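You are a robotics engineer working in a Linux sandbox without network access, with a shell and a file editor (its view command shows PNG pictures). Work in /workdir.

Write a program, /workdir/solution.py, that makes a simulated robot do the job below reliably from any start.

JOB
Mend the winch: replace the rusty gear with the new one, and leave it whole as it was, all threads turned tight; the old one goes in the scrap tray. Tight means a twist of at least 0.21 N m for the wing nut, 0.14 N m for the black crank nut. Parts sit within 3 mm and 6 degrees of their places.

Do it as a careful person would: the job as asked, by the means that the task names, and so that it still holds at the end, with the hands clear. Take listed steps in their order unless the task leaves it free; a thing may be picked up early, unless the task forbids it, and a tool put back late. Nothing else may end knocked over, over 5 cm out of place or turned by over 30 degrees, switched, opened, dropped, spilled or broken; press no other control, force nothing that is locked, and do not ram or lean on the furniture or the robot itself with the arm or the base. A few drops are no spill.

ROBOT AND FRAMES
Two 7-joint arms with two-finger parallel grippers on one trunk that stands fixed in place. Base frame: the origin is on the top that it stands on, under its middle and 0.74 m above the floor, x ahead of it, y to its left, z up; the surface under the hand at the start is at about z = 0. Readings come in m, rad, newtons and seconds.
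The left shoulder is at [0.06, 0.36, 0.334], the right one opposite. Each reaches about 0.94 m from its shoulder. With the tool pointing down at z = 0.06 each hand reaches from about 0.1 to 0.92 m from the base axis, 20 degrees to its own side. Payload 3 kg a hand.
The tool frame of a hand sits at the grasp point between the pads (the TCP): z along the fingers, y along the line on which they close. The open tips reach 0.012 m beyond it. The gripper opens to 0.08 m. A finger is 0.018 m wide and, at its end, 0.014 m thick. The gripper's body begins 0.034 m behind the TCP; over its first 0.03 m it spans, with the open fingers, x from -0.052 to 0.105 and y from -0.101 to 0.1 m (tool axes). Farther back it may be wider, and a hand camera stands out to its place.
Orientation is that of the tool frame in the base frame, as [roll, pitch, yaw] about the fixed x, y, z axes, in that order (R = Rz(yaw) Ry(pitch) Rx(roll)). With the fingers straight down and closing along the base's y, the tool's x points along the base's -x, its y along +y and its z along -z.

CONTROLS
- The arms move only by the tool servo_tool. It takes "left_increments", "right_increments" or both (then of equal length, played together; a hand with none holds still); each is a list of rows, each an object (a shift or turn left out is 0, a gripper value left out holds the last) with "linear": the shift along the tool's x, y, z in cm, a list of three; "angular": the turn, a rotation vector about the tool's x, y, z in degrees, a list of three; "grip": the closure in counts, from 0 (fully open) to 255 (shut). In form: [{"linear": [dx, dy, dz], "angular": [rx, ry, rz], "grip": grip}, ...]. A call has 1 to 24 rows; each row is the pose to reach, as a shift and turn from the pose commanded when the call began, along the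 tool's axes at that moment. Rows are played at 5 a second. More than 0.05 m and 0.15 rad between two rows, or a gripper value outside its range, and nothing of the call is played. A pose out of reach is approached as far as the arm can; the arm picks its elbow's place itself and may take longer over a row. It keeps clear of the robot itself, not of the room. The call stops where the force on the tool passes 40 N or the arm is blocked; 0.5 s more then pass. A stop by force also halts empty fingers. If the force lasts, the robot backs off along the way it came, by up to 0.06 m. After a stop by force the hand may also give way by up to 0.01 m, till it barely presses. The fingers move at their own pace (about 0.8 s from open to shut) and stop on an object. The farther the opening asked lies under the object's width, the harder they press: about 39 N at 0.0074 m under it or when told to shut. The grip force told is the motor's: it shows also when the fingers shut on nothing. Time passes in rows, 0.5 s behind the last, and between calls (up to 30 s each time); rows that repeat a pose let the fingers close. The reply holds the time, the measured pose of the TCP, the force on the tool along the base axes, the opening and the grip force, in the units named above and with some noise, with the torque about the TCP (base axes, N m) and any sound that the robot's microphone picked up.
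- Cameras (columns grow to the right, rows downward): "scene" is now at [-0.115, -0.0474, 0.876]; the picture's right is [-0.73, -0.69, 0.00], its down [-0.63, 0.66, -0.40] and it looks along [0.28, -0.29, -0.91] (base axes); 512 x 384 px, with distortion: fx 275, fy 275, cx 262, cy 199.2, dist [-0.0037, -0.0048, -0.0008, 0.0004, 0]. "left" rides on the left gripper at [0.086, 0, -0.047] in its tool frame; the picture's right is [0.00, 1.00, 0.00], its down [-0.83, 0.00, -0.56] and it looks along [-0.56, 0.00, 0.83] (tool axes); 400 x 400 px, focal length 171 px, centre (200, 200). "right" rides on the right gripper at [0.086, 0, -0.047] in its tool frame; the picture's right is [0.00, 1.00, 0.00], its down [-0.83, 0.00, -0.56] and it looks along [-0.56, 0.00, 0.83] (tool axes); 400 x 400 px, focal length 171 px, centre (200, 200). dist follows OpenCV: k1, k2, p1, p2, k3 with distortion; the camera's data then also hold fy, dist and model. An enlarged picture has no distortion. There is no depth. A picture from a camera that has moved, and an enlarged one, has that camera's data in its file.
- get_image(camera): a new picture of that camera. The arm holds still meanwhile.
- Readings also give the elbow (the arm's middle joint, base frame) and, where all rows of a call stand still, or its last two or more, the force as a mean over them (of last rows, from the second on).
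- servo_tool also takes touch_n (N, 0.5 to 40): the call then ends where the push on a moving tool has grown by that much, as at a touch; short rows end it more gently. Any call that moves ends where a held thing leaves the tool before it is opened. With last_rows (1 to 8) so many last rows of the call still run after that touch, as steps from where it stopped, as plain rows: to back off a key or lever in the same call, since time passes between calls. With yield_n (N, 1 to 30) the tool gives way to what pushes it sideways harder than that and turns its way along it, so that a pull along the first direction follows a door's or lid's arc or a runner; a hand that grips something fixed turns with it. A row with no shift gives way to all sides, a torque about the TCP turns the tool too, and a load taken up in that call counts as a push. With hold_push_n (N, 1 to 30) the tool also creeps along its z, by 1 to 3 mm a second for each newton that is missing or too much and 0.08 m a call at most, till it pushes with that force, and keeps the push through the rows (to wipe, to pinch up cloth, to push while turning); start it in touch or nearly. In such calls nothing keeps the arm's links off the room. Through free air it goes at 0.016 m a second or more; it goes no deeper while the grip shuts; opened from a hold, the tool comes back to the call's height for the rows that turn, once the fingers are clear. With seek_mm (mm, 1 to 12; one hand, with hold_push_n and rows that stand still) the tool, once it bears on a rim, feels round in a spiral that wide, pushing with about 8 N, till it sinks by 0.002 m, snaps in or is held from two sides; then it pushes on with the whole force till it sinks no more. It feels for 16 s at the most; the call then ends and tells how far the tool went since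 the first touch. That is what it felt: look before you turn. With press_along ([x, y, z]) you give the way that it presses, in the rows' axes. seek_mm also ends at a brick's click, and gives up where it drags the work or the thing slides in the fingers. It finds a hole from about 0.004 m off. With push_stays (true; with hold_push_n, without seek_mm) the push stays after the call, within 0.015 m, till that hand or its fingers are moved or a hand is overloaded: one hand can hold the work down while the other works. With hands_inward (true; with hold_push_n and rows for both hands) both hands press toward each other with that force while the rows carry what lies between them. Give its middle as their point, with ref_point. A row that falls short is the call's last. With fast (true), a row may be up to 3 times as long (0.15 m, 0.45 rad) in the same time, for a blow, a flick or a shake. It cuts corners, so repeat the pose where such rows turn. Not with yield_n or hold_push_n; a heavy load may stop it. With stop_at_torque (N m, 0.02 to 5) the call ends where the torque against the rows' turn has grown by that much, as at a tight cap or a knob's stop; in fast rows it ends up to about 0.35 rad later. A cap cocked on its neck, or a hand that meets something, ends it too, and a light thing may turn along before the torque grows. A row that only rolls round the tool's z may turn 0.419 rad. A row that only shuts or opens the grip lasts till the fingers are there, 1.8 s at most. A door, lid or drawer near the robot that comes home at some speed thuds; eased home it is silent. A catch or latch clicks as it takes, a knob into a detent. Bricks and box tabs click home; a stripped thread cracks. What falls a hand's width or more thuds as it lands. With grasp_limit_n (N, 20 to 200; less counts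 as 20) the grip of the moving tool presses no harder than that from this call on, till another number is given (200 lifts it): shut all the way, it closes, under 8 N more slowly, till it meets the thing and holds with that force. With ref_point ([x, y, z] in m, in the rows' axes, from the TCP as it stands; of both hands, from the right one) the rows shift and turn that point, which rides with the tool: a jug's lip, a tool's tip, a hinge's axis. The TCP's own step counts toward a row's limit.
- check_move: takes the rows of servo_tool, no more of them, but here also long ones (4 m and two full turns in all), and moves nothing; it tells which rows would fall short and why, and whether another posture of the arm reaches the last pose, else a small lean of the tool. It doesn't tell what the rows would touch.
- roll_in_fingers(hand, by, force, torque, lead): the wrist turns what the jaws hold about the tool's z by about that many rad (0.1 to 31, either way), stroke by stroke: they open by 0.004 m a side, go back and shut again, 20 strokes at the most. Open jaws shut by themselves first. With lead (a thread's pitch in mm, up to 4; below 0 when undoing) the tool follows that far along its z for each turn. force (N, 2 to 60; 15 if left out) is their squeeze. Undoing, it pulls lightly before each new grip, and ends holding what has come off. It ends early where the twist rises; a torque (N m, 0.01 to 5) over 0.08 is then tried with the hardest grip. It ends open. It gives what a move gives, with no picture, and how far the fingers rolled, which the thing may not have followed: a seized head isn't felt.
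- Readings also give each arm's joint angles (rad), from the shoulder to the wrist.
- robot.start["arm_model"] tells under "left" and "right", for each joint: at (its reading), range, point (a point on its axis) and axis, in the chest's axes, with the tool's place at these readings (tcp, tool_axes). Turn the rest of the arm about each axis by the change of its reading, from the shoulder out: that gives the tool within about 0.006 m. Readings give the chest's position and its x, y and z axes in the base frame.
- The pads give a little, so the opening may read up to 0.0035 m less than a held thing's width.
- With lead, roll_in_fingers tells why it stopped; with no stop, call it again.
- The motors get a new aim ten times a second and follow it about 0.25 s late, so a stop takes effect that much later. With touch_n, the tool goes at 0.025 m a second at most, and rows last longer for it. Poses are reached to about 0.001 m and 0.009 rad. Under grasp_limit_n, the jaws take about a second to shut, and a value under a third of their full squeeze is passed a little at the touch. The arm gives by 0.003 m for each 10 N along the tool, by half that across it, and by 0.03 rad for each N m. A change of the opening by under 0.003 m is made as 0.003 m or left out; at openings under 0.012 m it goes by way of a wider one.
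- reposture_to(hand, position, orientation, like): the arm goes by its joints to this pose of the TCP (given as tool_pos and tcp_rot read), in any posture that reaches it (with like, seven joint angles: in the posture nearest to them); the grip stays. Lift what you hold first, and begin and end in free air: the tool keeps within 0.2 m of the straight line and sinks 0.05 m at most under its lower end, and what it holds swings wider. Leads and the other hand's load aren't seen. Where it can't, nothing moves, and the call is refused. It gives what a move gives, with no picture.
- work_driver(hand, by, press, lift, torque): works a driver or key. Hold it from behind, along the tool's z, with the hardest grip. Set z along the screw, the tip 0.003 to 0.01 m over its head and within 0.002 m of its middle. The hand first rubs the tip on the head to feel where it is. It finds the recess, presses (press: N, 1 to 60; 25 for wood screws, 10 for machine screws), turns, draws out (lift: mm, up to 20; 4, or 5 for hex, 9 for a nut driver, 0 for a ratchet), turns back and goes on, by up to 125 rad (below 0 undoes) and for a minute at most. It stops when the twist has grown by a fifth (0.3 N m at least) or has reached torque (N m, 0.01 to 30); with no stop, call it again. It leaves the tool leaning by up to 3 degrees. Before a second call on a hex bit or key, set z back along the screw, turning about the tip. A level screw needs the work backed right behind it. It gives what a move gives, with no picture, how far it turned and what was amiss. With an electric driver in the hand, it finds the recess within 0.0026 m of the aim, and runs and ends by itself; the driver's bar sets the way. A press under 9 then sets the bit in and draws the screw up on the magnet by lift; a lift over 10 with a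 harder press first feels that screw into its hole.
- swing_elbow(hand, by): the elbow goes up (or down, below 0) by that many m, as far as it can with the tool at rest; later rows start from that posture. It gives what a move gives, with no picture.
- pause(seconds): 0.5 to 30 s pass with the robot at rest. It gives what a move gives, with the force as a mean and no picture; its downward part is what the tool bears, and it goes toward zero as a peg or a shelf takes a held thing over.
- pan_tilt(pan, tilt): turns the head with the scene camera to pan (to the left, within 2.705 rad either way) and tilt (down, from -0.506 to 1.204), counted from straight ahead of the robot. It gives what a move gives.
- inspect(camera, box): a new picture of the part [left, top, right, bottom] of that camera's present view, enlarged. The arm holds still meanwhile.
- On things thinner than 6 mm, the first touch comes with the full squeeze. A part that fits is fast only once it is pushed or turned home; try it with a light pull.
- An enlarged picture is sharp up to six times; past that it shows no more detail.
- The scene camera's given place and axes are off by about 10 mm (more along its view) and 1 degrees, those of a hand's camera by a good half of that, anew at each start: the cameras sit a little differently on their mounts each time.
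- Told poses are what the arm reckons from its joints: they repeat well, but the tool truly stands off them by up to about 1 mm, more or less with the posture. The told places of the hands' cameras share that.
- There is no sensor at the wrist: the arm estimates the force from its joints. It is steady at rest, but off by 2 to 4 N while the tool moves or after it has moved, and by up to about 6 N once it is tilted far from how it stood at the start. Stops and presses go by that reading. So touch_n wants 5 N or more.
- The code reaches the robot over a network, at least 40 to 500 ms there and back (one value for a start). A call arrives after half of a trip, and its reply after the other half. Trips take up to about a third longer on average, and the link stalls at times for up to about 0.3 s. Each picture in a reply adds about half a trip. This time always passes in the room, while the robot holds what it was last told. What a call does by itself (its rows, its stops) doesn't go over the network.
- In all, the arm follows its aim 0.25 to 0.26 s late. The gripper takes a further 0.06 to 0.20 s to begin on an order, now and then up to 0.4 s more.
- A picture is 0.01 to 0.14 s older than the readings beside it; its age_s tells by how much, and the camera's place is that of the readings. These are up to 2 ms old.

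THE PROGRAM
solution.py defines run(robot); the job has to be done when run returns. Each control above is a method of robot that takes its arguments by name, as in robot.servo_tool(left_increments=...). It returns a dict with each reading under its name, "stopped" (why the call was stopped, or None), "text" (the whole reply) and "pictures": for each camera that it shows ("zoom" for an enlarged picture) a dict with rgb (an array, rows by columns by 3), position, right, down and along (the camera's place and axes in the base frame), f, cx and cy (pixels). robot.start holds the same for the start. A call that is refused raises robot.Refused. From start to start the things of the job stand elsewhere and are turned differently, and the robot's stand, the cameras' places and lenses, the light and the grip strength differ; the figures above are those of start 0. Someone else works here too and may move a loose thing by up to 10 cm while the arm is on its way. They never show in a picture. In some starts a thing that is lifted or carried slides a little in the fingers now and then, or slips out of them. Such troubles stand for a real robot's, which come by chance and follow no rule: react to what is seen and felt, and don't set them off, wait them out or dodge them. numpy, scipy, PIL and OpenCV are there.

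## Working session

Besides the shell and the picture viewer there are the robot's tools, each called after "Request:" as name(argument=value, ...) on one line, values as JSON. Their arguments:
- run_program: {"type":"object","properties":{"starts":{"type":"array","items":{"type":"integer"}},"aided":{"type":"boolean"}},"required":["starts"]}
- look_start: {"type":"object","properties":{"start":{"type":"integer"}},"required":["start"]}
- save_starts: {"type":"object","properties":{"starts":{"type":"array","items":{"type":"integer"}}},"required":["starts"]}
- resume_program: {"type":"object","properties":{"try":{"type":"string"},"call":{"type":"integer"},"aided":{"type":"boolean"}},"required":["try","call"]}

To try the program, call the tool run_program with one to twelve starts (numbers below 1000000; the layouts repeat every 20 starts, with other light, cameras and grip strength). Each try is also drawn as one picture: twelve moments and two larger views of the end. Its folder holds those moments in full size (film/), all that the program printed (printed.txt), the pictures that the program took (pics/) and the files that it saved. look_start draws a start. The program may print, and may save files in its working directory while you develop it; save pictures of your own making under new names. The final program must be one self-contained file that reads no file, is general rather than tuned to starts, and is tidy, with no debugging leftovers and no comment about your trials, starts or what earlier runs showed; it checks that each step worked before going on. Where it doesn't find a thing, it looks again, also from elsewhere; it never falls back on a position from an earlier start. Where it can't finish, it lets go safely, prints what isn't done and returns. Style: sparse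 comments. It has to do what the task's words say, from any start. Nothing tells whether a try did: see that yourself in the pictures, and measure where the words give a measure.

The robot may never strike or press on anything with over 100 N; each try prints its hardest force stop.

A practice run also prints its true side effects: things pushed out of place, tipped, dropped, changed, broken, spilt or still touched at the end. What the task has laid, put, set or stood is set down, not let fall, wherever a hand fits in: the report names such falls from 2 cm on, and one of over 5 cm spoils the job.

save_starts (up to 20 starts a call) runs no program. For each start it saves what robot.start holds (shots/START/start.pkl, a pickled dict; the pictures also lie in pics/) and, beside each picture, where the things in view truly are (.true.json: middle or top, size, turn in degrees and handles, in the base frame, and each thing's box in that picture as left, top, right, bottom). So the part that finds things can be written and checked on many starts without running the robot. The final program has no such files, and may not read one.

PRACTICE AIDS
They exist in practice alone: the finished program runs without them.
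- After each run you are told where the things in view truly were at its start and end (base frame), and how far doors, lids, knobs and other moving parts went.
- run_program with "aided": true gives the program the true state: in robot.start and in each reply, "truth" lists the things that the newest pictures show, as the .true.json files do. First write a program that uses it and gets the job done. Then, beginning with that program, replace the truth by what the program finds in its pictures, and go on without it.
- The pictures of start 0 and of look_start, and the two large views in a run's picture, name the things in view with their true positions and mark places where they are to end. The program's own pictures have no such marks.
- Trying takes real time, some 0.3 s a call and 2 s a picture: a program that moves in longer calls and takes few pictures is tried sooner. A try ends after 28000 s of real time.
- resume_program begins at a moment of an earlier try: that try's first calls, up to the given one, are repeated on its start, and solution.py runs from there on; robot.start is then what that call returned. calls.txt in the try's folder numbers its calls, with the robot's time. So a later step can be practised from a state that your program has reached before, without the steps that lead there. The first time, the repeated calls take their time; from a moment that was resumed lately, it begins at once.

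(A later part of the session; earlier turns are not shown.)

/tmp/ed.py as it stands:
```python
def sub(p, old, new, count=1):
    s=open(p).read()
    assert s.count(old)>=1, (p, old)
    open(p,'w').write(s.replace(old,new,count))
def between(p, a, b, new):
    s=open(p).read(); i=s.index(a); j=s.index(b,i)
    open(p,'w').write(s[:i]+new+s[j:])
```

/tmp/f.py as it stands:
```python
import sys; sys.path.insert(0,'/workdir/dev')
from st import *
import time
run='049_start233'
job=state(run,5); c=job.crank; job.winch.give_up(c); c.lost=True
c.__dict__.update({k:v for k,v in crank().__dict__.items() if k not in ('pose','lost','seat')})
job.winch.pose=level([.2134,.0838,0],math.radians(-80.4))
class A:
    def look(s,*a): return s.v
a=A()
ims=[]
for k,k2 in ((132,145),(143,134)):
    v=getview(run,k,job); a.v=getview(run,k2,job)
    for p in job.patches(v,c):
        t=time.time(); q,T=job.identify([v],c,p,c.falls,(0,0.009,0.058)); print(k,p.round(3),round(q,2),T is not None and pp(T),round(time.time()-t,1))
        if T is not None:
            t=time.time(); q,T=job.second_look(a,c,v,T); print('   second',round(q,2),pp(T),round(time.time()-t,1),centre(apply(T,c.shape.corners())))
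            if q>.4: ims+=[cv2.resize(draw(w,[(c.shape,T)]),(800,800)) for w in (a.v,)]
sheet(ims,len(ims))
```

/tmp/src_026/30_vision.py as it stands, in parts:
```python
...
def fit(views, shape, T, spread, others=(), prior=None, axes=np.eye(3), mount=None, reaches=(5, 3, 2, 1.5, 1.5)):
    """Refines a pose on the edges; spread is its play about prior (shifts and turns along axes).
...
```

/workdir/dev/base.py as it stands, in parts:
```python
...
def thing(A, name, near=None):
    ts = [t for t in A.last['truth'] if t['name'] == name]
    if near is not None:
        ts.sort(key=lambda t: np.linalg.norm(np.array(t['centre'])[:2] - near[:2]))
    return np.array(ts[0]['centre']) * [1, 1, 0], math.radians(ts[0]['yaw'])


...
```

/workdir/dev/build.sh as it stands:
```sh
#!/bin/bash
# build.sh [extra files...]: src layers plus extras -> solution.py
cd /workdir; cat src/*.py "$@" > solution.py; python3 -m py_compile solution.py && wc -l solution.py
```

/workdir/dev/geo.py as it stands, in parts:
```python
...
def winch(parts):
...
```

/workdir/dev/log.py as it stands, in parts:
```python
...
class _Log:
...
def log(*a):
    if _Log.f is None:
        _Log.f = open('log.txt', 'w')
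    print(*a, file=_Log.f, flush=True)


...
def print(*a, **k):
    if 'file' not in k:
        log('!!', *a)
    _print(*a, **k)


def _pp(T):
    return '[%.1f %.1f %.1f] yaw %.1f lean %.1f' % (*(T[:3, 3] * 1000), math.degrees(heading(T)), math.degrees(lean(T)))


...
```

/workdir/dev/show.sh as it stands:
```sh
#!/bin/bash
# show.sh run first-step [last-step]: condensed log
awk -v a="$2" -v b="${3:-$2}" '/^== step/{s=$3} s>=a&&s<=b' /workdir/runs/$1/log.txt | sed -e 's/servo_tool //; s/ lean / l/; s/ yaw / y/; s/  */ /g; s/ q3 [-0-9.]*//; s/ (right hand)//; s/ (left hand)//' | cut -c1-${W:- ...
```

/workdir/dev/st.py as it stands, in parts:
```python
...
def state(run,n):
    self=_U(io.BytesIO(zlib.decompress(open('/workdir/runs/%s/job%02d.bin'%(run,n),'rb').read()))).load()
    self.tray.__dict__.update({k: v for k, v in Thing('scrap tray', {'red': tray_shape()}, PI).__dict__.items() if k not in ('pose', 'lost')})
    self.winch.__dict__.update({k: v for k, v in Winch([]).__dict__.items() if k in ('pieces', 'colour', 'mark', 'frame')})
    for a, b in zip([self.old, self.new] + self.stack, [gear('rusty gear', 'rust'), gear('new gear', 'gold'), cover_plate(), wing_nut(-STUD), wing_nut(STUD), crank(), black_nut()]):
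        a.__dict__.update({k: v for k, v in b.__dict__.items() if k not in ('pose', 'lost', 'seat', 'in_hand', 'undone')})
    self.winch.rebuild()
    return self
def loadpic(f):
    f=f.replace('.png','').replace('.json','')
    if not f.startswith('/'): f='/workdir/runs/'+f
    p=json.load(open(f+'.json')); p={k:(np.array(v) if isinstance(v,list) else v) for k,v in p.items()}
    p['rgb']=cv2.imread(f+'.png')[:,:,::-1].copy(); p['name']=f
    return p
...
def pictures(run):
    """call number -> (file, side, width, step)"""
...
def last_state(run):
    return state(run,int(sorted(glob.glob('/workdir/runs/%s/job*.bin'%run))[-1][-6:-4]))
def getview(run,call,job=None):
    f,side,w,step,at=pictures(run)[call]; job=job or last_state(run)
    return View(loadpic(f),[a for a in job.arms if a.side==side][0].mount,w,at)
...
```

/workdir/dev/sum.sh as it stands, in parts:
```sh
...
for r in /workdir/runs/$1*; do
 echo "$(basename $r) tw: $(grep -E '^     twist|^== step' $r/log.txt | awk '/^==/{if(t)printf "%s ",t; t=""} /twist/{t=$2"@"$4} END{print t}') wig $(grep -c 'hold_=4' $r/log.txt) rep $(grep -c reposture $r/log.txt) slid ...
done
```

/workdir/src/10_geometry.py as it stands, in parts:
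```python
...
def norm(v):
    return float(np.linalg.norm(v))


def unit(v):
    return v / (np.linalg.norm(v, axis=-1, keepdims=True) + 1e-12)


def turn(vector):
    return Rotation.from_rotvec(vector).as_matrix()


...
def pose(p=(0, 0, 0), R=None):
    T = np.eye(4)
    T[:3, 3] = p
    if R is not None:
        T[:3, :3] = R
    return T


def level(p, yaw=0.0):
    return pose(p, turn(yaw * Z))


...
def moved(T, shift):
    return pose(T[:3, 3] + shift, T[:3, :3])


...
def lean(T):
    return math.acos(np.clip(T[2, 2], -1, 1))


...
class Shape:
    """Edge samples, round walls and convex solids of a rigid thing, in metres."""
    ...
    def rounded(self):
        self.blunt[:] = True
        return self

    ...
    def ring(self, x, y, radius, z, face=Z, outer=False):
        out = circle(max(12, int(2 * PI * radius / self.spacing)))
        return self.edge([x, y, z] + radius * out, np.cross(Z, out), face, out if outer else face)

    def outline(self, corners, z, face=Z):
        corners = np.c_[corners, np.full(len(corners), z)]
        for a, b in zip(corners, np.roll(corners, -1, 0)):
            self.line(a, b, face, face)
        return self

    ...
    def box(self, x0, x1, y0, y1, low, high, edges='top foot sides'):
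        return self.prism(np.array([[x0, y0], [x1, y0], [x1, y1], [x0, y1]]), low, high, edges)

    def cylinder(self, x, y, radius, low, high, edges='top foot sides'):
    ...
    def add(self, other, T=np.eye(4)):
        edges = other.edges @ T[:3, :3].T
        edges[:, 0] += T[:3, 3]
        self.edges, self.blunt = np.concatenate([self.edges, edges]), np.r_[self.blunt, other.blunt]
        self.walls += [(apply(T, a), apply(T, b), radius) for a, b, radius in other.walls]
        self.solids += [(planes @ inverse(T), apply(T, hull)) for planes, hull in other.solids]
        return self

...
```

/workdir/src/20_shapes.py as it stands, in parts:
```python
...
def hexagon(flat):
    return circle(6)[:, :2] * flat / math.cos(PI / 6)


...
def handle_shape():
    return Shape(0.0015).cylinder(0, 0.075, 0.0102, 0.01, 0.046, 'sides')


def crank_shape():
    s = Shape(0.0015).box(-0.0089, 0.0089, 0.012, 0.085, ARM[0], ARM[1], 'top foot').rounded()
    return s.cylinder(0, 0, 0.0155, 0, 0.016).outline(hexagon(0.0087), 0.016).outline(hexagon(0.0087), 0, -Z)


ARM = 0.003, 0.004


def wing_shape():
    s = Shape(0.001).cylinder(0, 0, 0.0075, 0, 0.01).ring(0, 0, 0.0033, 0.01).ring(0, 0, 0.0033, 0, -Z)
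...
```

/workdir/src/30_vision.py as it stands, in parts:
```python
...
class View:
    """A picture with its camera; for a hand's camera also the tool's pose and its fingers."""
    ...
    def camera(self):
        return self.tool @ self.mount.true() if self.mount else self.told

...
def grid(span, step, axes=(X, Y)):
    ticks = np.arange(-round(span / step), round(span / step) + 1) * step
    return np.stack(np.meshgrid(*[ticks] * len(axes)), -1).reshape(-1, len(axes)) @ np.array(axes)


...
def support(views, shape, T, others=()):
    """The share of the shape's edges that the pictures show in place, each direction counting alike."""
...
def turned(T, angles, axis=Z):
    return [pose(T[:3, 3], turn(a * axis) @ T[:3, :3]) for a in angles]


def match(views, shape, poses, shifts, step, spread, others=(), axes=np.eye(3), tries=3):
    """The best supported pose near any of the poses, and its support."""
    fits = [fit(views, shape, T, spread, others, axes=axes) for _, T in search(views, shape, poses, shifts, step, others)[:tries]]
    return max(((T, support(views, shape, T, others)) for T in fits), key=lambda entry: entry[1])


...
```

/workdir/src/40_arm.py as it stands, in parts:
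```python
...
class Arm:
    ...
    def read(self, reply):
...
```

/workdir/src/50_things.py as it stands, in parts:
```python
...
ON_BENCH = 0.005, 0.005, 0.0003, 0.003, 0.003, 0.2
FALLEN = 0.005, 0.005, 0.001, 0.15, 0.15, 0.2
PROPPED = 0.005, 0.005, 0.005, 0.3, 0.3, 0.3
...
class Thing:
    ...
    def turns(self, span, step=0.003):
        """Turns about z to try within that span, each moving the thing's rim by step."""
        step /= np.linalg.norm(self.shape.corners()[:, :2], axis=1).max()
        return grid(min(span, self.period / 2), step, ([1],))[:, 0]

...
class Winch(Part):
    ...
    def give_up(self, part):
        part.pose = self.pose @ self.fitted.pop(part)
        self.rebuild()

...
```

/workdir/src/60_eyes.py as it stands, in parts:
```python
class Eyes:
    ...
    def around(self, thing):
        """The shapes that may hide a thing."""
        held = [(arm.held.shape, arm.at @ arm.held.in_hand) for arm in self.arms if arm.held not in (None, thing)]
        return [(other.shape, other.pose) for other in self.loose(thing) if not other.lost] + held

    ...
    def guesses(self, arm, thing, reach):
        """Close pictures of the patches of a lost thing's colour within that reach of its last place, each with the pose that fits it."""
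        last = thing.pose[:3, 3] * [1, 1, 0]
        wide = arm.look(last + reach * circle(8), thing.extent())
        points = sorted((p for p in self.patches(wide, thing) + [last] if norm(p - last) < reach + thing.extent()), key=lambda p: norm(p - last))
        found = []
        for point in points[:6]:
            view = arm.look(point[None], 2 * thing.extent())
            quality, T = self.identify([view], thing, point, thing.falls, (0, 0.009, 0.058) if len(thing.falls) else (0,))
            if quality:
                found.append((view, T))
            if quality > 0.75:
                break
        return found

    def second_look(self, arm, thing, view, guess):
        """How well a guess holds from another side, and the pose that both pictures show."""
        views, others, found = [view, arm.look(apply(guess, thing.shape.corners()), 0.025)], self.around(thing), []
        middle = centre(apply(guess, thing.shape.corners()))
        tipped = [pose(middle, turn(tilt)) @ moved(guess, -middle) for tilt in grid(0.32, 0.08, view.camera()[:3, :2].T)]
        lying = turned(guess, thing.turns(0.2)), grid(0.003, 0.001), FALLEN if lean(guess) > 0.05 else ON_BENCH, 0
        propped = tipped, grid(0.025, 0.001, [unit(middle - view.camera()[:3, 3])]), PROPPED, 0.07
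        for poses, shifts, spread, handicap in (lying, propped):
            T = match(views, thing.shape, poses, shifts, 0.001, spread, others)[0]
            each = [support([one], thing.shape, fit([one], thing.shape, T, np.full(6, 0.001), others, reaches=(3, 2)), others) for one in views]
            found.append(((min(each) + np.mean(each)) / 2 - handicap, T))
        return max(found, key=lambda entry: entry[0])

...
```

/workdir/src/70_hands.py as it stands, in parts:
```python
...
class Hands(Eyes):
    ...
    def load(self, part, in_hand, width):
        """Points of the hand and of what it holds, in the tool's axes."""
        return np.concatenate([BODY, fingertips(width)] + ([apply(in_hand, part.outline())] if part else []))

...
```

View /tmp/m.png

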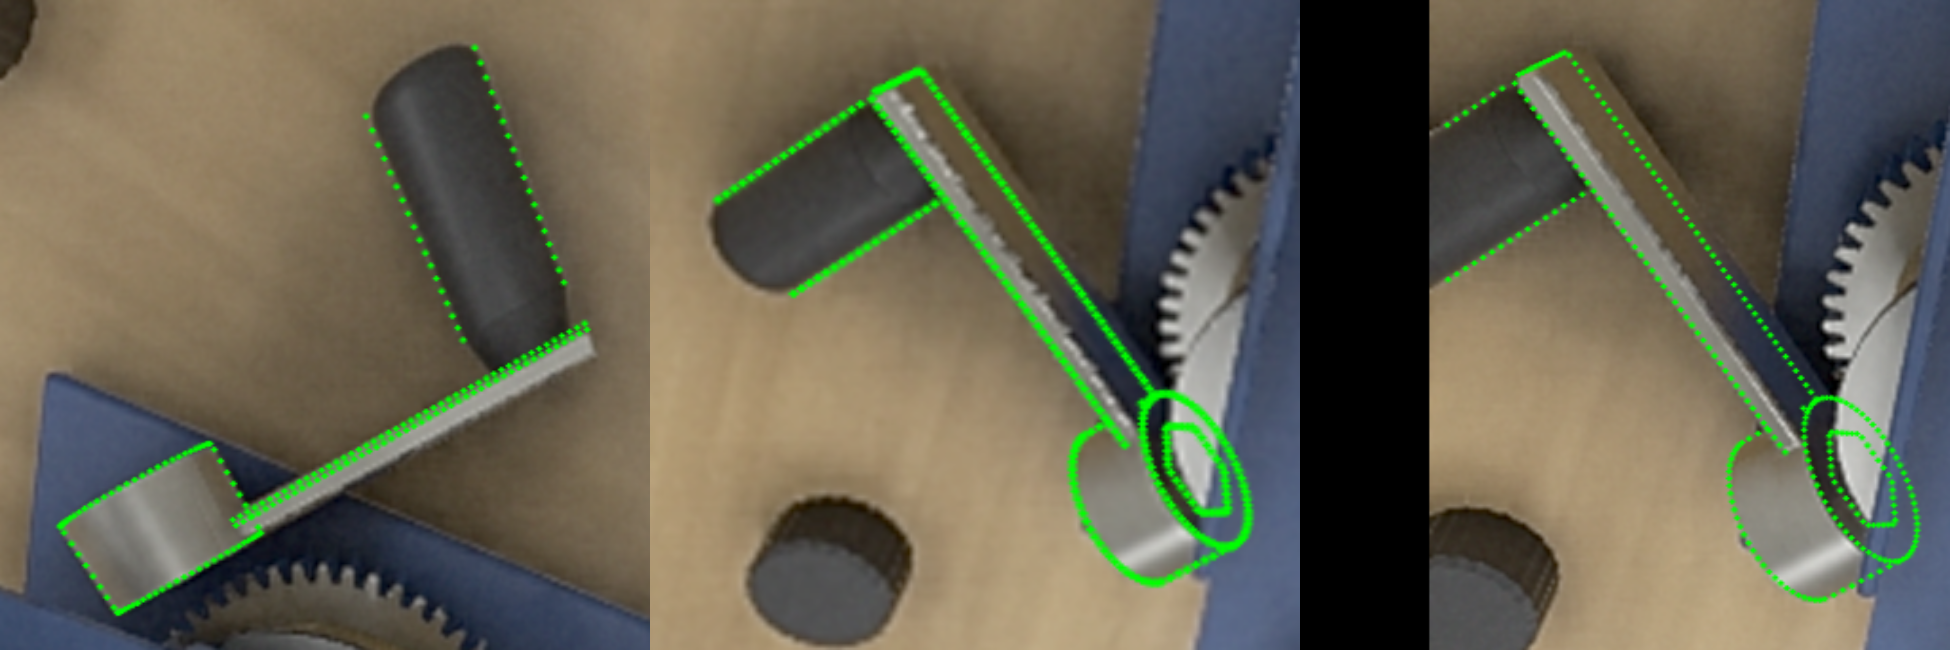

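```bash
cd /workdir && cat > /tmp/h.py <<'EOF'
import sys; sys.path.insert(0,'/workdir/dev')
import st, pickle
from st import *
cases=[]
for run in ('049_start221','049_start224','049_start229','049_start231','049_start235'):
    L=open('/workdir/runs/%s/log.txt'%run).read().split('\n'); job=last_state(run); pics=pictures(run); call=None; n=0
    for l in L:
        m=re.match(r'  #(\d+) inspect',l)
        if m: call=int(m[1])
        m=re.match(r'     match n440 \[(.*?)\] yaw (\S+) lean 0.0 q (\S+)',l)
        if m and n<3 and float(m[3])>.5:
            f,side,w,step,at=pics[call]
            cases.append((View(loadpic(f),[a for a in job.arms if a.side==side][0].mount,w,at),level(np.array(m[1].split(),float)/1000,math.radians(float(m[2]))),ON_BENCH,())); n+=1
run='049_start233'; job=state(run,5); c=job.crank
job.winch.pose=level([.2134,.0838,0],math.radians(-80.4)); job.winch.give_up(c); c.lost=True
T=pickle.load(open('/tmp/T233.pkl','rb'))
side=[(getview(run,k,job),T,np.full(6,.001),job.around(c)) for k in (132,143,134,145,163)]
for lo,hi,w,cap in ((.003,.004,.0089,0),(.0005,.004,.0089,0),(0,.004,.0089,0),(.0003,.0038,.0086,0),(0.0003,.004,.0089,1),(0.0003,.004,.0089,2)):
    s=Shape(0.0015).box(-w,w,0.012,0.085,lo,hi,'top foot').rounded().cylinder(0,0,0.0155,0,0.016).outline(hexagon(0.0087),0.016).outline(hexagon(0.0087),0,-Z).add(handle_shape())
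    if cap: s.add(Shape(.0015).ring(0,.075,(0,.009,.008)[cap],(0,.047,.048)[cap],Z,True).rounded())
    print(lo,hi,w,cap,*[np.array([support([v],s,fit([v],s,T,sp,o),o) for v,T,sp,o in cs]).round(2) for cs in (cases,side)])
EOF
python3 /tmp/h.py
```

```text
0.003 0.004 0.0089 0 [0.79 0.77 0.77 0.74 0.8  0.74 0.71 0.77 0.75 0.71 0.76 0.71 0.78 0.79 0.8 ] [0.62 0.72 0.57 0.66 0.61]
0.0005 0.004 0.0089 0 [0.87 0.84 0.8  0.76 0.76 0.76 0.75 0.76 0.79 0.73 0.78 0.73 0.8  0.79 0.8 ] [0.69 0.78 0.6  0.63 0.66]
0 0.004 0.0089 0 [0.86 0.82 0.8  0.75 0.76 0.75 0.72 0.76 0.76 0.72 0.78 0.72 0.79 0.79 0.8 ] [0.69 0.8  0.61 0.68 0.68]
0.0003 0.0038 0.0086 0 [0.83 0.89 0.81 0.77 0.73 0.77 0.7  0.73 0.73 0.7  0.8  0.69 0.76 0.83 0.77] [0.67 0.8  0.57 0.69 0.61]
0.0003 0.004 0.0089 1 [0.85 0.82 0.79 0.71 0.75 0.72 0.7  0.75 0.74 0.69 0.78 0.68 0.76 0.75 0.78] [0.68 0.72 0.59 0.67 0.62]
0.0003 0.004 0.0089 2 [0.85 0.81 0.78 0.77 0.74 0.77 0.74 0.73 0.78 0.73 0.78 0.7  0.79 0.75 0.79] [0.68 0.72 0.59 0.67 0.63]
```

```bash
cd /workdir && python3 - <<'EOF'
import sys; sys.path.insert(0,'/tmp')
from ed import *
sub('src/20_shapes.py', "ARM[0], ARM[1]", "0.0003, 0.004")
sub('src/20_shapes.py', "ARM = 0.003, 0.004\n\n\n", "")
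between('src/60_eyes.py', "        tipped = [pose(middle", "        for poses, shifts, spread, handicap", '''        ray = unit(middle - view.camera()[:3, 3])
        tipped = [pose(middle, turn(tilt)) @ moved(guess, -middle) for tilt in grid(0.4, 0.08, unit(np.cross(ray, [X, Y])))]
        lying = turned(guess, thing.turns(0.2)), grid(0.003, 0.001), FALLEN if lean(guess) > 0.05 else ON_BENCH, 0
        propped = tipped, grid(0.025, 0.001, [ray]), PROPPED, 0.05
''')
sub('src/60_eyes.py', "points[:6]", "points[:8]")
EOF
sed -i 's/^c.__dict__.*$//; s/((132,145),(143,134))/((132,143),(143,132))/' /tmp/f.py; python3 /tmp/f.py
```

```text
132 [0.252 0.101 0.028] 0.57 [177.2 142.9 16.3] yaw -101.0 lean 30.7 7.2
   second 0.4 [176.9 145.9 16.4] yaw -102.4 lean 31.0 1.3 [0.2106 0.1285 0.0349]
132 [0.055 0.013 0.028] 0.55 [-11.3 -33.2 12.8] yaw -17.6 lean 57.2 3.0
   second 0.18 [-14.1 -32.3 12.8] yaw -16.7 lean 57.3 1.2 [ 0.0138 -0.0007  0.0237]
132 [0.305 0.118 0.028] 0.59 [233.0 155.6 15.2] yaw -131.4 lean 91.6 3.6
   second 0.7 [231.9 147.4 27.2] yaw -112.4 lean 90.7 1.6 [0.2729 0.1344 0.0217]
132 [0.219 0.018 0.028] 0 False 7.2
132 [0.289 0.202 0.028] 0 False 3.5
132 [ 0.237 -0.01   0.028] 0 False 3.4
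132 [0.19  0.088 0.028] 0 False 6.6
132 [0.213 0.094 0.028] 0 False 6.6
143 [0.308 0.126 0.028] 0.65 [230.6 149.3 15.2] yaw -124.5 lean 90.5 3.4
   second 0.7 [232.0 147.3 27.3] yaw -112.2 lean 90.7 1.4 [0.273  0.1344 0.0217]
143 [0.291 0.211 0.028] 0 False 2.8
143 [0.06  0.019 0.028] 0.5 [-32.5 -8.2 15.2] yaw -40.4 lean 89.5 3.2
   second 0.46 [-32.9 -25.9 4.0] yaw -24.4 lean 72.5 1.3 [-0.0002  0.0047  0.0056]
143 [0.254 0.151 0.028] 0 False 2.3
143 [0.237 0.061 0.028] 0 False 7.1
143 [0.198 0.026 0.028] 0 False 6.5
```

```bash
cd /workdir && cat > dev/x_fault.py <<'EOF'


# ---- development only: lets go of a carried part now and then, to exercise the recovery ----
_play = Arm.play


class _Fault:
    rng = None
    steps = set()


def _faulty_play(self, poses, widths=None, **options):
    if _Fault.rng is None:
        _Fault.rng = np.random.default_rng(int(self.robot.start['pictures']['left']['rgb'].sum()))
        _Fault.steps = set(_Fault.rng.choice(np.arange(4, 16), 4, replace=False).tolist())
    part = self.held
    way = poses[-1][:3, 3] - self.goal[:3, 3]
    if (part and not isinstance(part, Winch) and _Log.step in _Fault.steps and len(poses) > 2 and norm(way) > 0.015
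            and not ('touch_n' in options and way[2] < 0) and _Fault.rng.random() < 0.4):
        _Fault.steps.discard(_Log.step)
        k = int(_Fault.rng.integers(0, len(poses) - 1))
        log('FAULT', part.name, 'at', _pp(poses[k] @ part.in_hand))
        self.held = None
        _play(self, poses[:k + 3], {k: self.width + 0.006}, **options)
        self.held = part
        return _play(self, [self.goal], {0: 0.0}) or _play(self, [self.goal] * 3)
    return _play(self, poses, widths, **options)


Arm.play = _faulty_play
_shown = print


def print(*a, **k):
    if a and a[0] == 'Trying again:':
        return log('!!', *a)
    _shown(*a, **k)
EOF
dev/build.sh dev/log.py dev/x_fault.py
```

```text
2099 solution.py
```

Request:
run_program(starts=[240,241,242,243,245,246,247,249,250,252,254,255], aided=true)

```text
start 240: the program ran to its end; ended at 1307 s after 760 calls; force stops 0; side effects: none; picture: runs/063_start240/film.png
truly, at the start (base frame, m): winch frame middle [0.201, -0.168, 0.055], turned -136.0 degrees; new gear middle [0.354, -0.372, 0.044], turned -142.0 degrees; winch cover plate middle [0.201, -0.168, 0.06], turned -136.0 degrees; winch crank middle [0.204, -0.214, 0.106], turned -136.0 degrees; wing nut middle [0.255, -0.115, 0.067], turned -136.0 degrees; wing nut middle [0.146, -0.221, 0.067], turned -136.0 degrees; black crank nut middle [0.18, -0.188, 0.108], turned -136.0 degrees; winch scrap top [0.384, -0.506, 0.004], turned -118.0 degrees; scrap tray middle [0.384, -0.506, 0.018], turned -118.0 degrees; oil can middle [0.63, 0.18, 0.093], turned -75.0 degrees; leaflet middle [0.597, -0.23, 0.133], turned -87.0 degrees
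truly, at the end (base frame, m): winch frame middle [0.205, -0.164, 0.055], turned -137.0 degrees; new gear middle [0.184, -0.184, 0.056], turned -136.0 degrees; winch cover plate middle [0.205, -0.165, 0.06], turned -136.0 degrees; winch crank middle [0.208, -0.209, 0.106], turned -137.0 degrees; wing nut middle [0.26, -0.112, 0.067], turned -47.0 degrees; wing nut middle [0.15, -0.217, 0.067], turned -68.0 degrees; black crank nut middle [0.184, -0.184, 0.108], turned 39.0 degrees; rusty gear middle [0.384, -0.505, 0.048], turned -178.0 degrees; winch scrap top [0.384, -0.506, 0.004], turned -118.0 degrees; scrap tray middle [0.384, -0.506, 0.018], turned -118.0 degrees; oil can middle [0.63, 0.18, 0.093], turned -75.0 degrees
The winch is mended.
steps 17

start 241: the program ran to its end; ended at 1553 s after 926 calls; force stops 0; side effects: none; picture: runs/063_start241/film.png
truly, at the start (base frame, m): winch frame middle [0.261, -0.226, 0.055], turned -57.0 degrees; new gear middle [0.308, -0.413, 0.044], turned 23.0 degrees; winch cover plate middle [0.261, -0.226, 0.06], turned -57.0 degrees; winch crank middle [0.307, -0.231, 0.106], turned -57.0 degrees; wing nut middle [0.303, -0.289, 0.067], turned -57.0 degrees; black crank nut middle [0.277, -0.25, 0.108], turned -57.0 degrees; rusty gear middle [0.277, -0.25, 0.056], turned -57.0 degrees; winch scrap top [0.237, -0.622, 0.004], turned -93.0 degrees; leaflet middle [0.49, -0.352, 0.133], turned -85.0 degrees; oil can middle [0.58, 0.13, 0.093], turned -75.0 degrees; scrap tray middle [0.237, -0.622, 0.018], turned -93.0 degrees
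truly, at the end (base frame, m): winch frame middle [0.26, -0.223, 0.055], turned -57.0 degrees; new gear middle [0.276, -0.248, 0.056], turned 62.0 degrees; winch cover plate middle [0.26, -0.224, 0.06], turned -57.0 degrees; winch crank middle [0.306, -0.229, 0.106], turned -59.0 degrees; wing nut middle [0.219, -0.16, 0.067], turned -65.0 degrees; wing nut middle [0.302, -0.287, 0.067], turned -55.0 degrees; black crank nut middle [0.276, -0.248, 0.108], turned -52.0 degrees; rusty gear middle [0.239, -0.623, 0.048], turned 27.0 degrees; scrap tray middle [0.237, -0.623, 0.018], turned -93.0 degrees; leaflet middle [0.493, -0.353, 0.133], turned -85.0 degrees; wire brush middle [0.57, -0.77, 0.02], turned -98.0 degrees
The winch is mended.
steps 17

start 242: the program ran to its end; ended at 2139 s after 1183 calls; force stops 0; side effects: none; picture: runs/063_start242/film.png
truly, at the start (base frame, m): winch frame middle [0.313, -0.315, 0.055], turned -79.0 degrees; new gear middle [0.402, -0.164, 0.044], turned 114.0 degrees; winch cover plate middle [0.313, -0.315, 0.06], turned -79.0 degrees; winch crank middle [0.353, -0.337, 0.106], turned -79.0 degrees; wing nut middle [0.298, -0.24, 0.067], turned -79.0 degrees; wing nut middle [0.327, -0.39, 0.067], turned -79.0 degrees; black crank nut middle [0.318, -0.343, 0.108], turned -79.0 degrees; rusty gear middle [0.318, -0.343, 0.056], turned -79.0 degrees; leaflet middle [0.594, -0.271, 0.133], turned -92.0 degrees; oil can middle [0.63, 0.18, 0.093], turned -75.0 degrees; scrap tray middle [0.232, -0.55, 0.018], turned -71.0 degrees; wire brush middle [0.62, -0.72, 0.02], turned -98.0 degrees
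truly, at the end (base frame, m): winch frame middle [0.323, -0.311, 0.055], turned -80.0 degrees; new gear middle [0.327, -0.339, 0.056], turned 96.0 degrees; winch cover plate middle [0.322, -0.311, 0.06], turned -80.0 degrees; winch crank middle [0.362, -0.336, 0.106], turned -85.0 degrees; wing nut middle [0.31, -0.236, 0.067], turned -52.0 degrees; wing nut middle [0.336, -0.385, 0.067], turned -80.0 degrees; black crank nut middle [0.328, -0.339, 0.108], turned 8.0 degrees; rusty gear middle [0.252, -0.566, 0.048], turned -161.0 degrees; winch scrap top [0.232, -0.55, 0.004], turned -71.0 degrees; scrap tray middle [0.232, -0.55, 0.018], turned -71.0 degrees; oil can middle [0.63, 0.18, 0.093], turned -75.0 degrees
The winch is mended.
steps 17

start 243: the program ran to its end; ended at 819 s after 339 calls; force stops 0; side effects: none; picture: runs/063_start243/film.png
truly, at the start (base frame, m): winch frame middle [0.294, 0.166, 0.055], turned -24.0 degrees; new gear middle [0.313, 0.014, 0.044], turned 132.0 degrees; winch cover plate middle [0.294, 0.166, 0.06], turned -24.0 degrees; winch crank middle [0.335, 0.187, 0.106], turned -24.0 degrees; wing nut middle [0.224, 0.196, 0.067], turned -24.0 degrees; wing nut middle [0.364, 0.136, 0.067], turned -24.0 degrees; black crank nut middle [0.321, 0.154, 0.108], turned -24.0 degrees; winch scrap top [0.23, -0.154, 0.004], turned -162.0 degrees; leaflet middle [0.599, 0.17, 0.133], turned -84.0 degrees; oil can middle [0.63, 0.58, 0.093], turned -75.0 degrees
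truly, at the end (base frame, m): winch frame middle [0.415, 0.186, 0.055], turned -121.0 degrees; new gear middle [0.455, -0.049, 0.044], turned -46.0 degrees; winch cover plate middle [0.415, 0.186, 0.06], turned -121.0 degrees; winch crank middle [0.463, -0.072, 0.024], turned -76.0 degrees; wing nut middle [0.454, 0.251, 0.067], turned -121.0 degrees; wing nut middle [0.376, 0.121, 0.074], turned -87.0 degrees; black crank nut middle [0.349, 0.321, 0.008], turned -55.0 degrees; rusty gear middle [0.399, 0.162, 0.056], turned -121.0 degrees; winch scrap top [0.23, -0.154, 0.004], turned -162.0 degrees; leaflet middle [0.654, 0.195, 0.133], turned -90.0 degrees; oil can middle [0.63, 0.58, 0.093], turned -75.0 degrees
Stopped: too many setbacks. Not done: take the wing nut off, take the wing nut off, take the cover plate off, scrap the rusty gear, fit the new gear, fit the cover plate, fit the wing nut, fit the wing nut, fit the crank, fit the black nut, put the winch back, clear the hands.
steps 6

start 245: the program ran to its end; ended at 734 s after 350 calls; force stops 0; side effects: none; picture: runs/063_start245/film.png
truly, at the start (base frame, m): winch frame middle [0.337, 0.196, 0.055], turned -95.0 degrees; new gear middle [0.358, 0.058, 0.044], turned 88.0 degrees; winch cover plate middle [0.337, 0.196, 0.06], turned -95.0 degrees; winch crank middle [0.37, 0.164, 0.106], turned -95.0 degrees; wing nut middle [0.343, 0.272, 0.067], turned -95.0 degrees; wing nut middle [0.331, 0.12, 0.067], turned -95.0 degrees; black crank nut middle [0.334, 0.167, 0.108], turned -95.0 degrees; rusty gear middle [0.335, 0.167, 0.056], turned -95.0 degrees; winch scrap top [0.291, -0.176, 0.004], turned -85.0 degrees; leaflet middle [0.557, 0.156, 0.133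], turned -86.0 degrees; oil can middle [0.63, 0.58, 0.093], turned -75.0 degrees
truly, at the end (base frame, m): winch frame middle [0.29, 0.059, 0.055], turned 55.0 degrees; new gear middle [0.454, 0.275, 0.044], turned 126.0 degrees; winch cover plate middle [0.29, 0.059, 0.06], turned 55.0 degrees; winch crank middle [0.441, -0.054, 0.024], turned -33.0 degrees; wing nut middle [0.246, -0.003, 0.067], turned 55.0 degrees; wing nut middle [0.334, 0.121, 0.074], turned 166.0 degrees; black crank nut middle [0.35, -0.074, 0.008], turned 28.0 degrees; rusty gear middle [0.307, 0.082, 0.056], turned 55.0 degrees; winch scrap top [0.292, -0.179, 0.004], turned -87.0 degrees; leaflet middle [0.604, 0.172, 0.133], turned -78.0 degrees; oil can middle [0.63, 0.58, 0.093], turned -75.0 degrees; scrap tray middle [0.292, -0.179, 0.018], turned -87.0 degrees
Stopped: too many setbacks. Not done: take the wing nut off, take the wing nut off, take the cover plate off, scrap the rusty gear, fit the new gear, fit the cover plate, fit the wing nut, fit the wing nut, fit the crank, fit the black nut, put the winch back, clear the hands.
steps 6

start 246: the program ran to its end; ended at 1505 s after 813 calls; force stops 0; side effects: none; picture: runs/063_start246/film.png
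truly, at the start (base frame, m): winch frame middle [0.212, -0.198, 0.055], turned -115.0 degrees; new gear middle [0.437, -0.259, 0.044], turned -150.0 degrees; winch cover plate middle [0.212, -0.198, 0.06], turned -115.0 degrees; winch crank middle [0.232, -0.239, 0.106], turned -115.0 degrees; wing nut middle [0.244, -0.129, 0.067], turned -115.0 degrees; wing nut middle [0.18, -0.267, 0.067], turned -115.0 degrees; black crank nut middle [0.2, -0.224, 0.108], turned -115.0 degrees; rusty gear middle [0.2, -0.224, 0.056], turned -115.0 degrees; winch scrap top [0.328, -0.464, 0.004], turned -132.0 degrees; leaflet middle [0.617, -0.241, 0.133], turned -89.0 degrees; scrap tray middle [0.328, -0.464, 0.018], turned -132.0 degrees; oil can middle [0.63, 0.18, 0.093], turned -75.0 degrees
truly, at the end (base frame, m): winch frame middle [0.216, -0.196, 0.055], turned -115.0 degrees; new gear middle [0.204, -0.221, 0.056], turned -116.0 degrees; winch cover plate middle [0.216, -0.196, 0.06], turned -115.0 degrees; winch crank middle [0.235, -0.237, 0.106], turned -116.0 degrees; wing nut middle [0.248, -0.127, 0.067], turned -49.0 degrees; wing nut middle [0.184, -0.264, 0.067], turned -65.0 degrees; black crank nut middle [0.204, -0.222, 0.108], turned -109.0 degrees; rusty gear middle [0.352, -0.456, 0.048], turned 168.0 degrees; winch scrap top [0.328, -0.464, 0.004], turned -132.0 degrees; scrap tray middle [0.328, -0.464, 0.018], turned -132.0 degrees; oil can middle [0.63, 0.18, 0.093], turned -75.0 degrees
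The winch is mended.
steps 17

start 247: the program ran to its end; ended at 1323 s after 780 calls; force stops 0; side effects: none; picture: runs/063_start247/film.png
truly, at the start (base frame, m): winch frame middle [0.324, 0.105, 0.055], turned -76.0 degrees; new gear middle [0.181, -0.246, 0.044], turned -129.0 degrees; winch cover plate middle [0.324, 0.105, 0.06], turned -76.0 degrees; winch crank middle [0.365, 0.085, 0.106], turned -76.0 degrees; wing nut middle [0.306, 0.179, 0.067], turned -76.0 degrees; wing nut middle [0.342, 0.031, 0.067], turned -76.0 degrees; black crank nut middle [0.331, 0.077, 0.108], turned -76.0 degrees; rusty gear middle [0.331, 0.077, 0.056], turned -76.0 degrees; winch scrap top [0.317, -0.123, 0.004], turned 164.0 degrees; leaflet middle [0.556, -0.039, 0.133], turned -83.0 degrees; oil can middle [0.63, 0.38, 0.093], turned -75.0 degrees; scrap tray middle [0.317, -0.123, 0.018], turned 164.0 degrees
truly, at the end (base frame, m): winch frame middle [0.323, 0.105, 0.055], turned -77.0 degrees; new gear middle [0.33, 0.077, 0.056], turned -78.0 degrees; winch cover plate middle [0.323, 0.106, 0.06], turned -76.0 degrees; winch crank middle [0.364, 0.084, 0.106], turned -78.0 degrees; wing nut middle [0.305, 0.179, 0.067], turned -4.0 degrees; wing nut middle [0.341, 0.031, 0.067], turned -20.0 degrees; black crank nut middle [0.33, 0.077, 0.108], turned -73.0 degrees; rusty gear middle [0.295, -0.115, 0.048], turned -47.0 degrees; oil can middle [0.63, 0.38, 0.093], turned -75.0 degrees; wire brush middle [0.62, -0.52, 0.02], turned -98.0 degrees
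The winch is mended.
steps 17

start 249: the program ran to its end; ended at 1127 s after 596 calls; force stops 0; side effects: none; picture: runs/063_start249/film.png
truly, at the start (base frame, m): winch frame middle [0.29, 0.096, 0.055], turned -83.0 degrees; new gear middle [0.148, 0.059, 0.044], turned -73.0 degrees; winch cover plate middle [0.29, 0.096, 0.06], turned -83.0 degrees; winch crank middle [0.329, 0.072, 0.106], turned -83.0 degrees; wing nut middle [0.28, 0.172, 0.067], turned -83.0 degrees; black crank nut middle [0.294, 0.067, 0.108], turned -83.0 degrees; winch scrap top [0.182, -0.165, 0.004], turned -3.0 degrees; leaflet middle [0.52, -0.038, 0.133], turned -86.0 degrees; oil can middle [0.58, 0.43, 0.093], turned -75.0 degrees; wire brush middle [0.57, -0.47, 0.02], turned -98.0 degrees
truly, at the end (base frame, m): winch frame middle [0.289, 0.096, 0.055], turned -83.0 degrees; new gear middle [0.293, 0.067, 0.056], turned -82.0 degrees; winch cover plate middle [0.29, 0.096, 0.06], turned -83.0 degrees; winch crank middle [0.408, 0.331, 0.024], turned -30.0 degrees; wing nut middle [0.384, -0.07, 0.012], turned 40.0 degrees; wing nut middle [0.369, -0.36, 0.01], turned -120.0 degrees; black crank nut middle [0.33, 0.281, 0.008], turned -149.0 degrees; rusty gear middle [0.206, -0.151, 0.048], turned -123.0 degrees; winch scrap top [0.182, -0.165, 0.004], turned -3.0 degrees; leaflet middle [0.52, -0.038, 0.133], turned -86.0 degrees; scrap tray middle [0.182, -0.165, 0.018], turned -3.0 degrees; wire brush middle [0.57, -0.47, 0.02], turned -98.0 degrees
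Stopped: the wing nut is lost. Not done: fit the wing nut, fit the wing nut, fit the crank, fit the black nut, put the winch back, clear the hands.
steps 12

start 250: the program ran to its end; ended at 1461 s after 834 calls; force stops 0; side effects: none; picture: runs/063_start250/film.png
truly, at the start (base frame, m): winch frame middle [0.34, 0.05, 0.055], turned -21.0 degrees; new gear middle [0.476, -0.262, 0.044], turned -30.0 degrees; winch cover plate middle [0.34, 0.05, 0.06], turned -21.0 degrees; winch crank middle [0.38, 0.073, 0.106], turned -21.0 degrees; wing nut middle [0.269, 0.078, 0.067], turned -21.0 degrees; wing nut middle [0.411, 0.023, 0.067], turned -21.0 degrees; black crank nut middle [0.367, 0.04, 0.108], turned -21.0 degrees; rusty gear middle [0.367, 0.04, 0.056], turned -21.0 degrees; winch scrap top [0.151, -0.19, 0.004], turned 154.0 degrees; leaflet middle [0.601, 0.009, 0.133], turned -83.0 degrees; oil can middle [0.63, 0.38, 0.093], turned -75.0 degrees
truly, at the end (base frame, m): winch frame middle [0.339, 0.049, 0.055], turned -21.0 degrees; new gear middle [0.366, 0.039, 0.056], turned 38.0 degrees; winch cover plate middle [0.34, 0.049, 0.06], turned -21.0 degrees; winch crank middle [0.38, 0.072, 0.106], turned -23.0 degrees; wing nut middle [0.268, 0.076, 0.067], turned -15.0 degrees; wing nut middle [0.411, 0.022, 0.067], turned -32.0 degrees; black crank nut middle [0.367, 0.039, 0.108], turned -36.0 degrees; rusty gear middle [0.157, -0.177, 0.048], turned 34.0 degrees; winch scrap top [0.151, -0.19, 0.004], turned 154.0 degrees; oil can middle [0.63, 0.38, 0.093], turned -75.0 degrees; wire brush middle [0.62, -0.52, 0.02], turned -98.0 degrees
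The winch is mended.
steps 17

start 252: the program ran to its end; ended at 955 s after 464 calls; force stops 2, the hardest at 41 N; side effects: none; picture: runs/063_start252/film.png
truly, at the start (base frame, m): winch frame middle [0.239, 0.015, 0.055], turned -75.0 degrees; new gear middle [0.397, -0.225, 0.044], turned 94.0 degrees; winch cover plate middle [0.239, 0.015, 0.06], turned -75.0 degrees; winch crank middle [0.281, -0.004, 0.106], turned -75.0 degrees; wing nut middle [0.22, 0.088, 0.067], turned -75.0 degrees; wing nut middle [0.259, -0.059, 0.067], turned -75.0 degrees; black crank nut middle [0.247, -0.013, 0.108], turned -75.0 degrees; winch scrap top [0.342, -0.468, 0.004], turned -58.0 degrees; scrap tray middle [0.342, -0.468, 0.018], turned -58.0 degrees; oil can middle [0.63, 0.28, 0.093], turned -75.0 degrees; leaflet middle [0.59, -0.085, 0.133], turned -98.0 degrees; wire brush middle [0.62, -0.62, 0.02], turned -98.0 degrees
truly, at the end (base frame, m): winch frame middle [0.238, 0.014, 0.055], turned -76.0 degrees; new gear middle [0.245, -0.014, 0.056], turned 165.0 degrees; winch cover plate middle [0.317, 0.032, 0.006], turned -75.0 degrees; winch crank middle [0.425, 0.1, 0.024], turned -90.0 degrees; wing nut middle [0.27, 0.18, 0.01], turned -90.0 degrees; wing nut middle [0.37, -0.081, 0.01], turned -60.0 degrees; black crank nut middle [0.311, -0.161, 0.008], turned -179.0 degrees; rusty gear middle [0.356, -0.46, 0.048], turned -177.0 degrees; winch scrap top [0.342, -0.468, 0.004], turned -58.0 degrees; leaflet middle [0.59, -0.085, 0.133], turned -98.0 degrees; oil can middle [0.63, 0.28, 0.093], turned -75.0 degrees
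Stopped: too many setbacks. Not done: fit the cover plate, fit the wing nut, fit the wing nut, fit the crank, fit the black nut, put the winch back, clear the hands.
steps 11

start 254: the program ran to its end; ended at 1702 s after 1021 calls; force stops 0; side effects: none; picture: runs/063_start254/film.png
truly, at the start (base frame, m): winch frame middle [0.28, 0.259, 0.055], turned -96.0 degrees; new gear middle [0.279, 0.032, 0.044], turned -66.0 degrees; winch cover plate middle [0.28, 0.259, 0.06], turned -96.0 degrees; winch crank middle [0.312, 0.226, 0.106], turned -96.0 degrees; wing nut middle [0.289, 0.335, 0.067], turned -96.0 degrees; wing nut middle [0.272, 0.184, 0.067], turned -96.0 degrees; black crank nut middle [0.277, 0.23, 0.108], turned -96.0 degrees; rusty gear middle [0.277, 0.23, 0.056], turned -96.0 degrees; winch scrap top [0.246, -0.18, 0.004], turned -118.0 degrees; leaflet middle [0.545, 0.156, 0.133], turned -99.0 degrees; oil can middle [0.63, 0.58, 0.093], turned -75.0 degrees
truly, at the end (base frame, m): winch frame middle [0.292, 0.258, 0.055], turned -99.0 degrees; new gear middle [0.287, 0.229, 0.056], turned -44.0 degrees; winch cover plate middle [0.292, 0.258, 0.06], turned -100.0 degrees; winch crank middle [0.321, 0.22, 0.106], turned -105.0 degrees; wing nut middle [0.305, 0.333, 0.067], turned -26.0 degrees; wing nut middle [0.28, 0.183, 0.067], turned -35.0 degrees; black crank nut middle [0.287, 0.229, 0.108], turned -86.0 degrees; rusty gear middle [0.268, -0.167, 0.048], turned -118.0 degrees; winch scrap top [0.245, -0.179, 0.004], turned -117.0 degrees; wire brush middle [0.62, -0.32, 0.02], turned -98.0 degrees; scrap tray middle [0.245, -0.179, 0.018], turned -117.0 degrees; oil can middle [0.63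, 0.58, 0.093], turned -75.0 degrees
The winch is mended.
steps 17

start 255: the program ran to its end; ended at 1263 s after 754 calls; force stops 0; side effects: none; picture: runs/063_start255/film.png
truly, at the start (base frame, m): winch frame middle [0.249, -0.122, 0.055], turned -87.0 degrees; new gear middle [0.415, -0.196, 0.044], turned 175.0 degrees; winch cover plate middle [0.249, -0.122, 0.06], turned -87.0 degrees; winch crank middle [0.286, -0.149, 0.106], turned -87.0 degrees; wing nut middle [0.245, -0.046, 0.067], turned -87.0 degrees; black crank nut middle [0.251, -0.151, 0.108], turned -87.0 degrees; winch scrap top [0.291, -0.532, 0.004], turned -129.0 degrees; scrap tray middle [0.291, -0.532, 0.018], turned -129.0 degrees; leaflet middle [0.608, -0.185, 0.133], turned -90.0 degrees; oil can middle [0.63, 0.23, 0.093], turned -75.0 degrees; wire brush middle [0.62, -0.67, 0.02], turned -98.0 degrees
truly, at the end (base frame, m): winch frame middle [0.249, -0.122, 0.055], turned -87.0 degrees; new gear middle [0.251, -0.15, 0.056], turned 152.0 degrees; winch cover plate middle [0.25, -0.123, 0.06], turned -87.0 degrees; winch crank middle [0.286, -0.15, 0.106], turned -90.0 degrees; wing nut middle [0.245, -0.046, 0.067], turned -59.0 degrees; wing nut middle [0.254, -0.198, 0.067], turned -61.0 degrees; black crank nut middle [0.251, -0.151, 0.108], turned -82.0 degrees; rusty gear middle [0.304, -0.541, 0.048], turned -130.0 degrees; winch scrap top [0.291, -0.533, 0.004], turned -129.0 degrees; scrap tray middle [0.291, -0.533, 0.018], turned -129.0 degrees; oil can middle [0.63, 0.23, 0.093], turned -75.0 degrees; wire brush middle [0.62, -0.67, 0.02], turned -98.0 degrees
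The winch is mended.
steps 17
```

```bash
cd /workdir; for s in 240 241 242 243 245 246 247 249 250 252 254 255; do echo "$s: $(grep -E '^== step|FAULT|^!! Try' runs/063_start$s/log.txt | awk '/^==/{s=$3;next} {sub(/!! Trying again: /,""); sub(/ at \[.*/,""); sub(/out of the fingers/,""); sub(/^the /,""); printf "[%s]%s; ", s, $0}' | sed -E 's/FAULT ([a-z ]+); \[[0-9]+\]\1 slipped /F \1/g')"; done; W=170 dev/show.sh 063_start243 6 | grep -v match | awk '/!!/{n++} n<2' | tail -32
```

```text
240: [9]F rusty gear; 
241: [5]F crank; [8]F cover plate; [12]wing nut is not where it was; [14]crank is not where it was; [14]F crank; 
242: [7]F wing nut; [8]F cover plate; [11]F cover plate; [11]cover plate is not where it was; [12]wing nut is not where it was; [15]F black nut; [15]fingers came down on something beside the black nut; [15]black nut is not where it was; 
243: [6]F wing nut; [6]winch is not where it was; [6]winch is not where it was; [6]winch is not where it was; [6]winch is not where it was; [6]winch is not where it was; [6]hand was stopped on the wing nut; [6]winch is not where it was; 
245: [6]F wing nut; [6]winch is not where it was; [6]winch is not where it was; [6]winch is not where it was; [6]winch is not where it was; [6]winch is not where it was; [6]winch is not where it was; [6]winch is not where it was; 
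246: [5]F crank; [12]F wing nut; [13]wing nut is not where it was; [13]F wing nut; 
247: [8]F cover plate; [10]F new gear; [12]F wing nut; 
249: [9]F rusty gear; [12]F wing nut; [12]wing nut is not where it was; [12]wing nut slipped ; 
250: [4]F black nut; [7]F wing nut; [8]F cover plate; [11]cover plate is not where it was; [12]F wing nut; 
252: [11]F cover plate; [11]fingers came down on something beside the cover plate; [11]fingers came down on something beside the cover plate; [11]fingers came down on something beside the cover plate; [11]fingers missed the cover plate; [11]fingers missed the cover plate; [11]fingers came down on something beside the cover plate; [11]fingers missed the cover plate; 
254: [2]winch is not where it was; [10]F new gear; [11]F cover plate; [13]F wing nut; [13]wing nut did not catch the thread; [14]crank slipped ; [14]crank slipped ; [15]F black nut; 
255: [9]F rusty gear; [13]wing nut slipped ; 
!! Trying again: the wing nut slipped out of the fingers
 > recover
 #188 right=1 t447 [385.9 110.9 108.0] y169.9 l0.1 f[-0. 0. -1.] tq -0.11 w 5.9 q7 -1.86 q2 0.43 ey -0.21
 #189 right=2 t449 [385.7 110.6 155.2] y169.9 l0.0 f[-0. 2. -1.] tq -0.16 w 5.9 q7 -1.89 q2 0.34 ey -0.23
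 #190 right=1 t450 [385.6 110.6 155.2] y169.9 l0.1 f[-0. 2. -1.] tq -0.16 w 5.9 q7 -1.89 q2 0.34 ey -0.23
 > find wing nut
 #191 right=10 t453 [385.2 110.0 200.4] y99.8 l0.2 f[-1. 1. 0.] tq -0.10 w 5.9 q7 -0.74 q2 0.24 ey -0.24
 > on_seat right wing nut
 #193 inspect camer=right box=[161, 112, 314, 265]
 T wing nut [0.241, 0.187, 0.067] y-23.0 t0 z0.058 & [0.381, 0.129, 0.073] y10.0 t0 z0.064
 > trace_fitted wing nut
 > grasp right wing nut 
 #194 right=13 t459 [381.6 128.8 135.2] y9.9 l0.0 f[-0. 0. 0.] tq -0.13 w 17.0 q7 0.77 q2 0.39 ey -0.19
 #196 inspect camer=right box=[135, 0, 399, 264]
 > trace_fitted wing nut
 #197 right=1 t464 [381.7 128.7 135.2] y10.1 l0.1 f[-0. 0. 0.] tq -0.13 w 17.0 q7 0.77 q2 0.39 ey -0.19
 #198 right=14 touch=8 t467 [382.0 128.8 88.1] y10.1 l0.1 f[-0. 0. -0.] tq -0.01 w 17.0 q7 0.76 q2 0.49 ey -0.17
 #199 right=1 t469 [381.9 128.5 88.1] y10.0 l0.0 f[-0. -1. -0.] tq 0.02 w 2.2 q7 0.76 q2 0.49 ey -0.17
 #200 right=10 t472 [379.0 129.5 89.5] y-169.5 l0.2 f[-4. 1. -0.] tq -0.95 w 9.0 q7 -2.04 q2 0.55 ey -0.22
 #201 right=1 t473 [379.3 129.1 89.5] y-169.4 l0.1 f[-0. -0. -0.] tq -0.08 w 18.9 q7 -2.04 q2 0.55 ey -0.22
 > grasp right wing nut 
 #202 swing_elbow hand=right by=0.2 t475 [379.4 129.1 89.5] y-168.4 l0.1 f[-1. 1. -1.] tq -0.06 w 18.9 q7 -2.14 q2 0.52 ey -0.20
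 T winch frame [0.432, 0.076, 0.055] y136.0 t0 z0.0
 T new gear [0.455, -0.049, 0.044] y-46.0 t0 z0.0
 T winch cover plate [0.432, 0.076, 0.06] y136.0 t0 z0.054
 T winch crank [0.463, -0.072, 0.024] y-76.0 t0 z0.0
 T wing nut [0.486, 0.023, 0.067] y136.0 t0 z0.058 & [0.378, 0.129, 0.074] y170.0 t0 z0.064
 T rusty gear [0.412, 0.097, 0.056] y136.0 t0 z0.012
 #203 right=2 t476 [380.0 128.2 134.4] y-168.4 l0.1 f[-1. 0. -0.] tq -0.11 w 18.9 q7 -2.18 q2 0.42 ey -0.22
 #204 right=24 t482 [381.0 128.6 135.4] y18.6 l0.2 f[-1. 0. 0.] tq -0.16 w 15.8 q7 0.63 q2 0.39 ey -0.19
 #205 right=1 t483 [381.0 128.6 135.4] y11.5 l0.3 f[-1. 2. 0.] tq -0.05 w 15.8 q7 0.74 q2 0.39 ey -0.19
 #207 inspect camer=right box=[135, 0, 399, 264]
```

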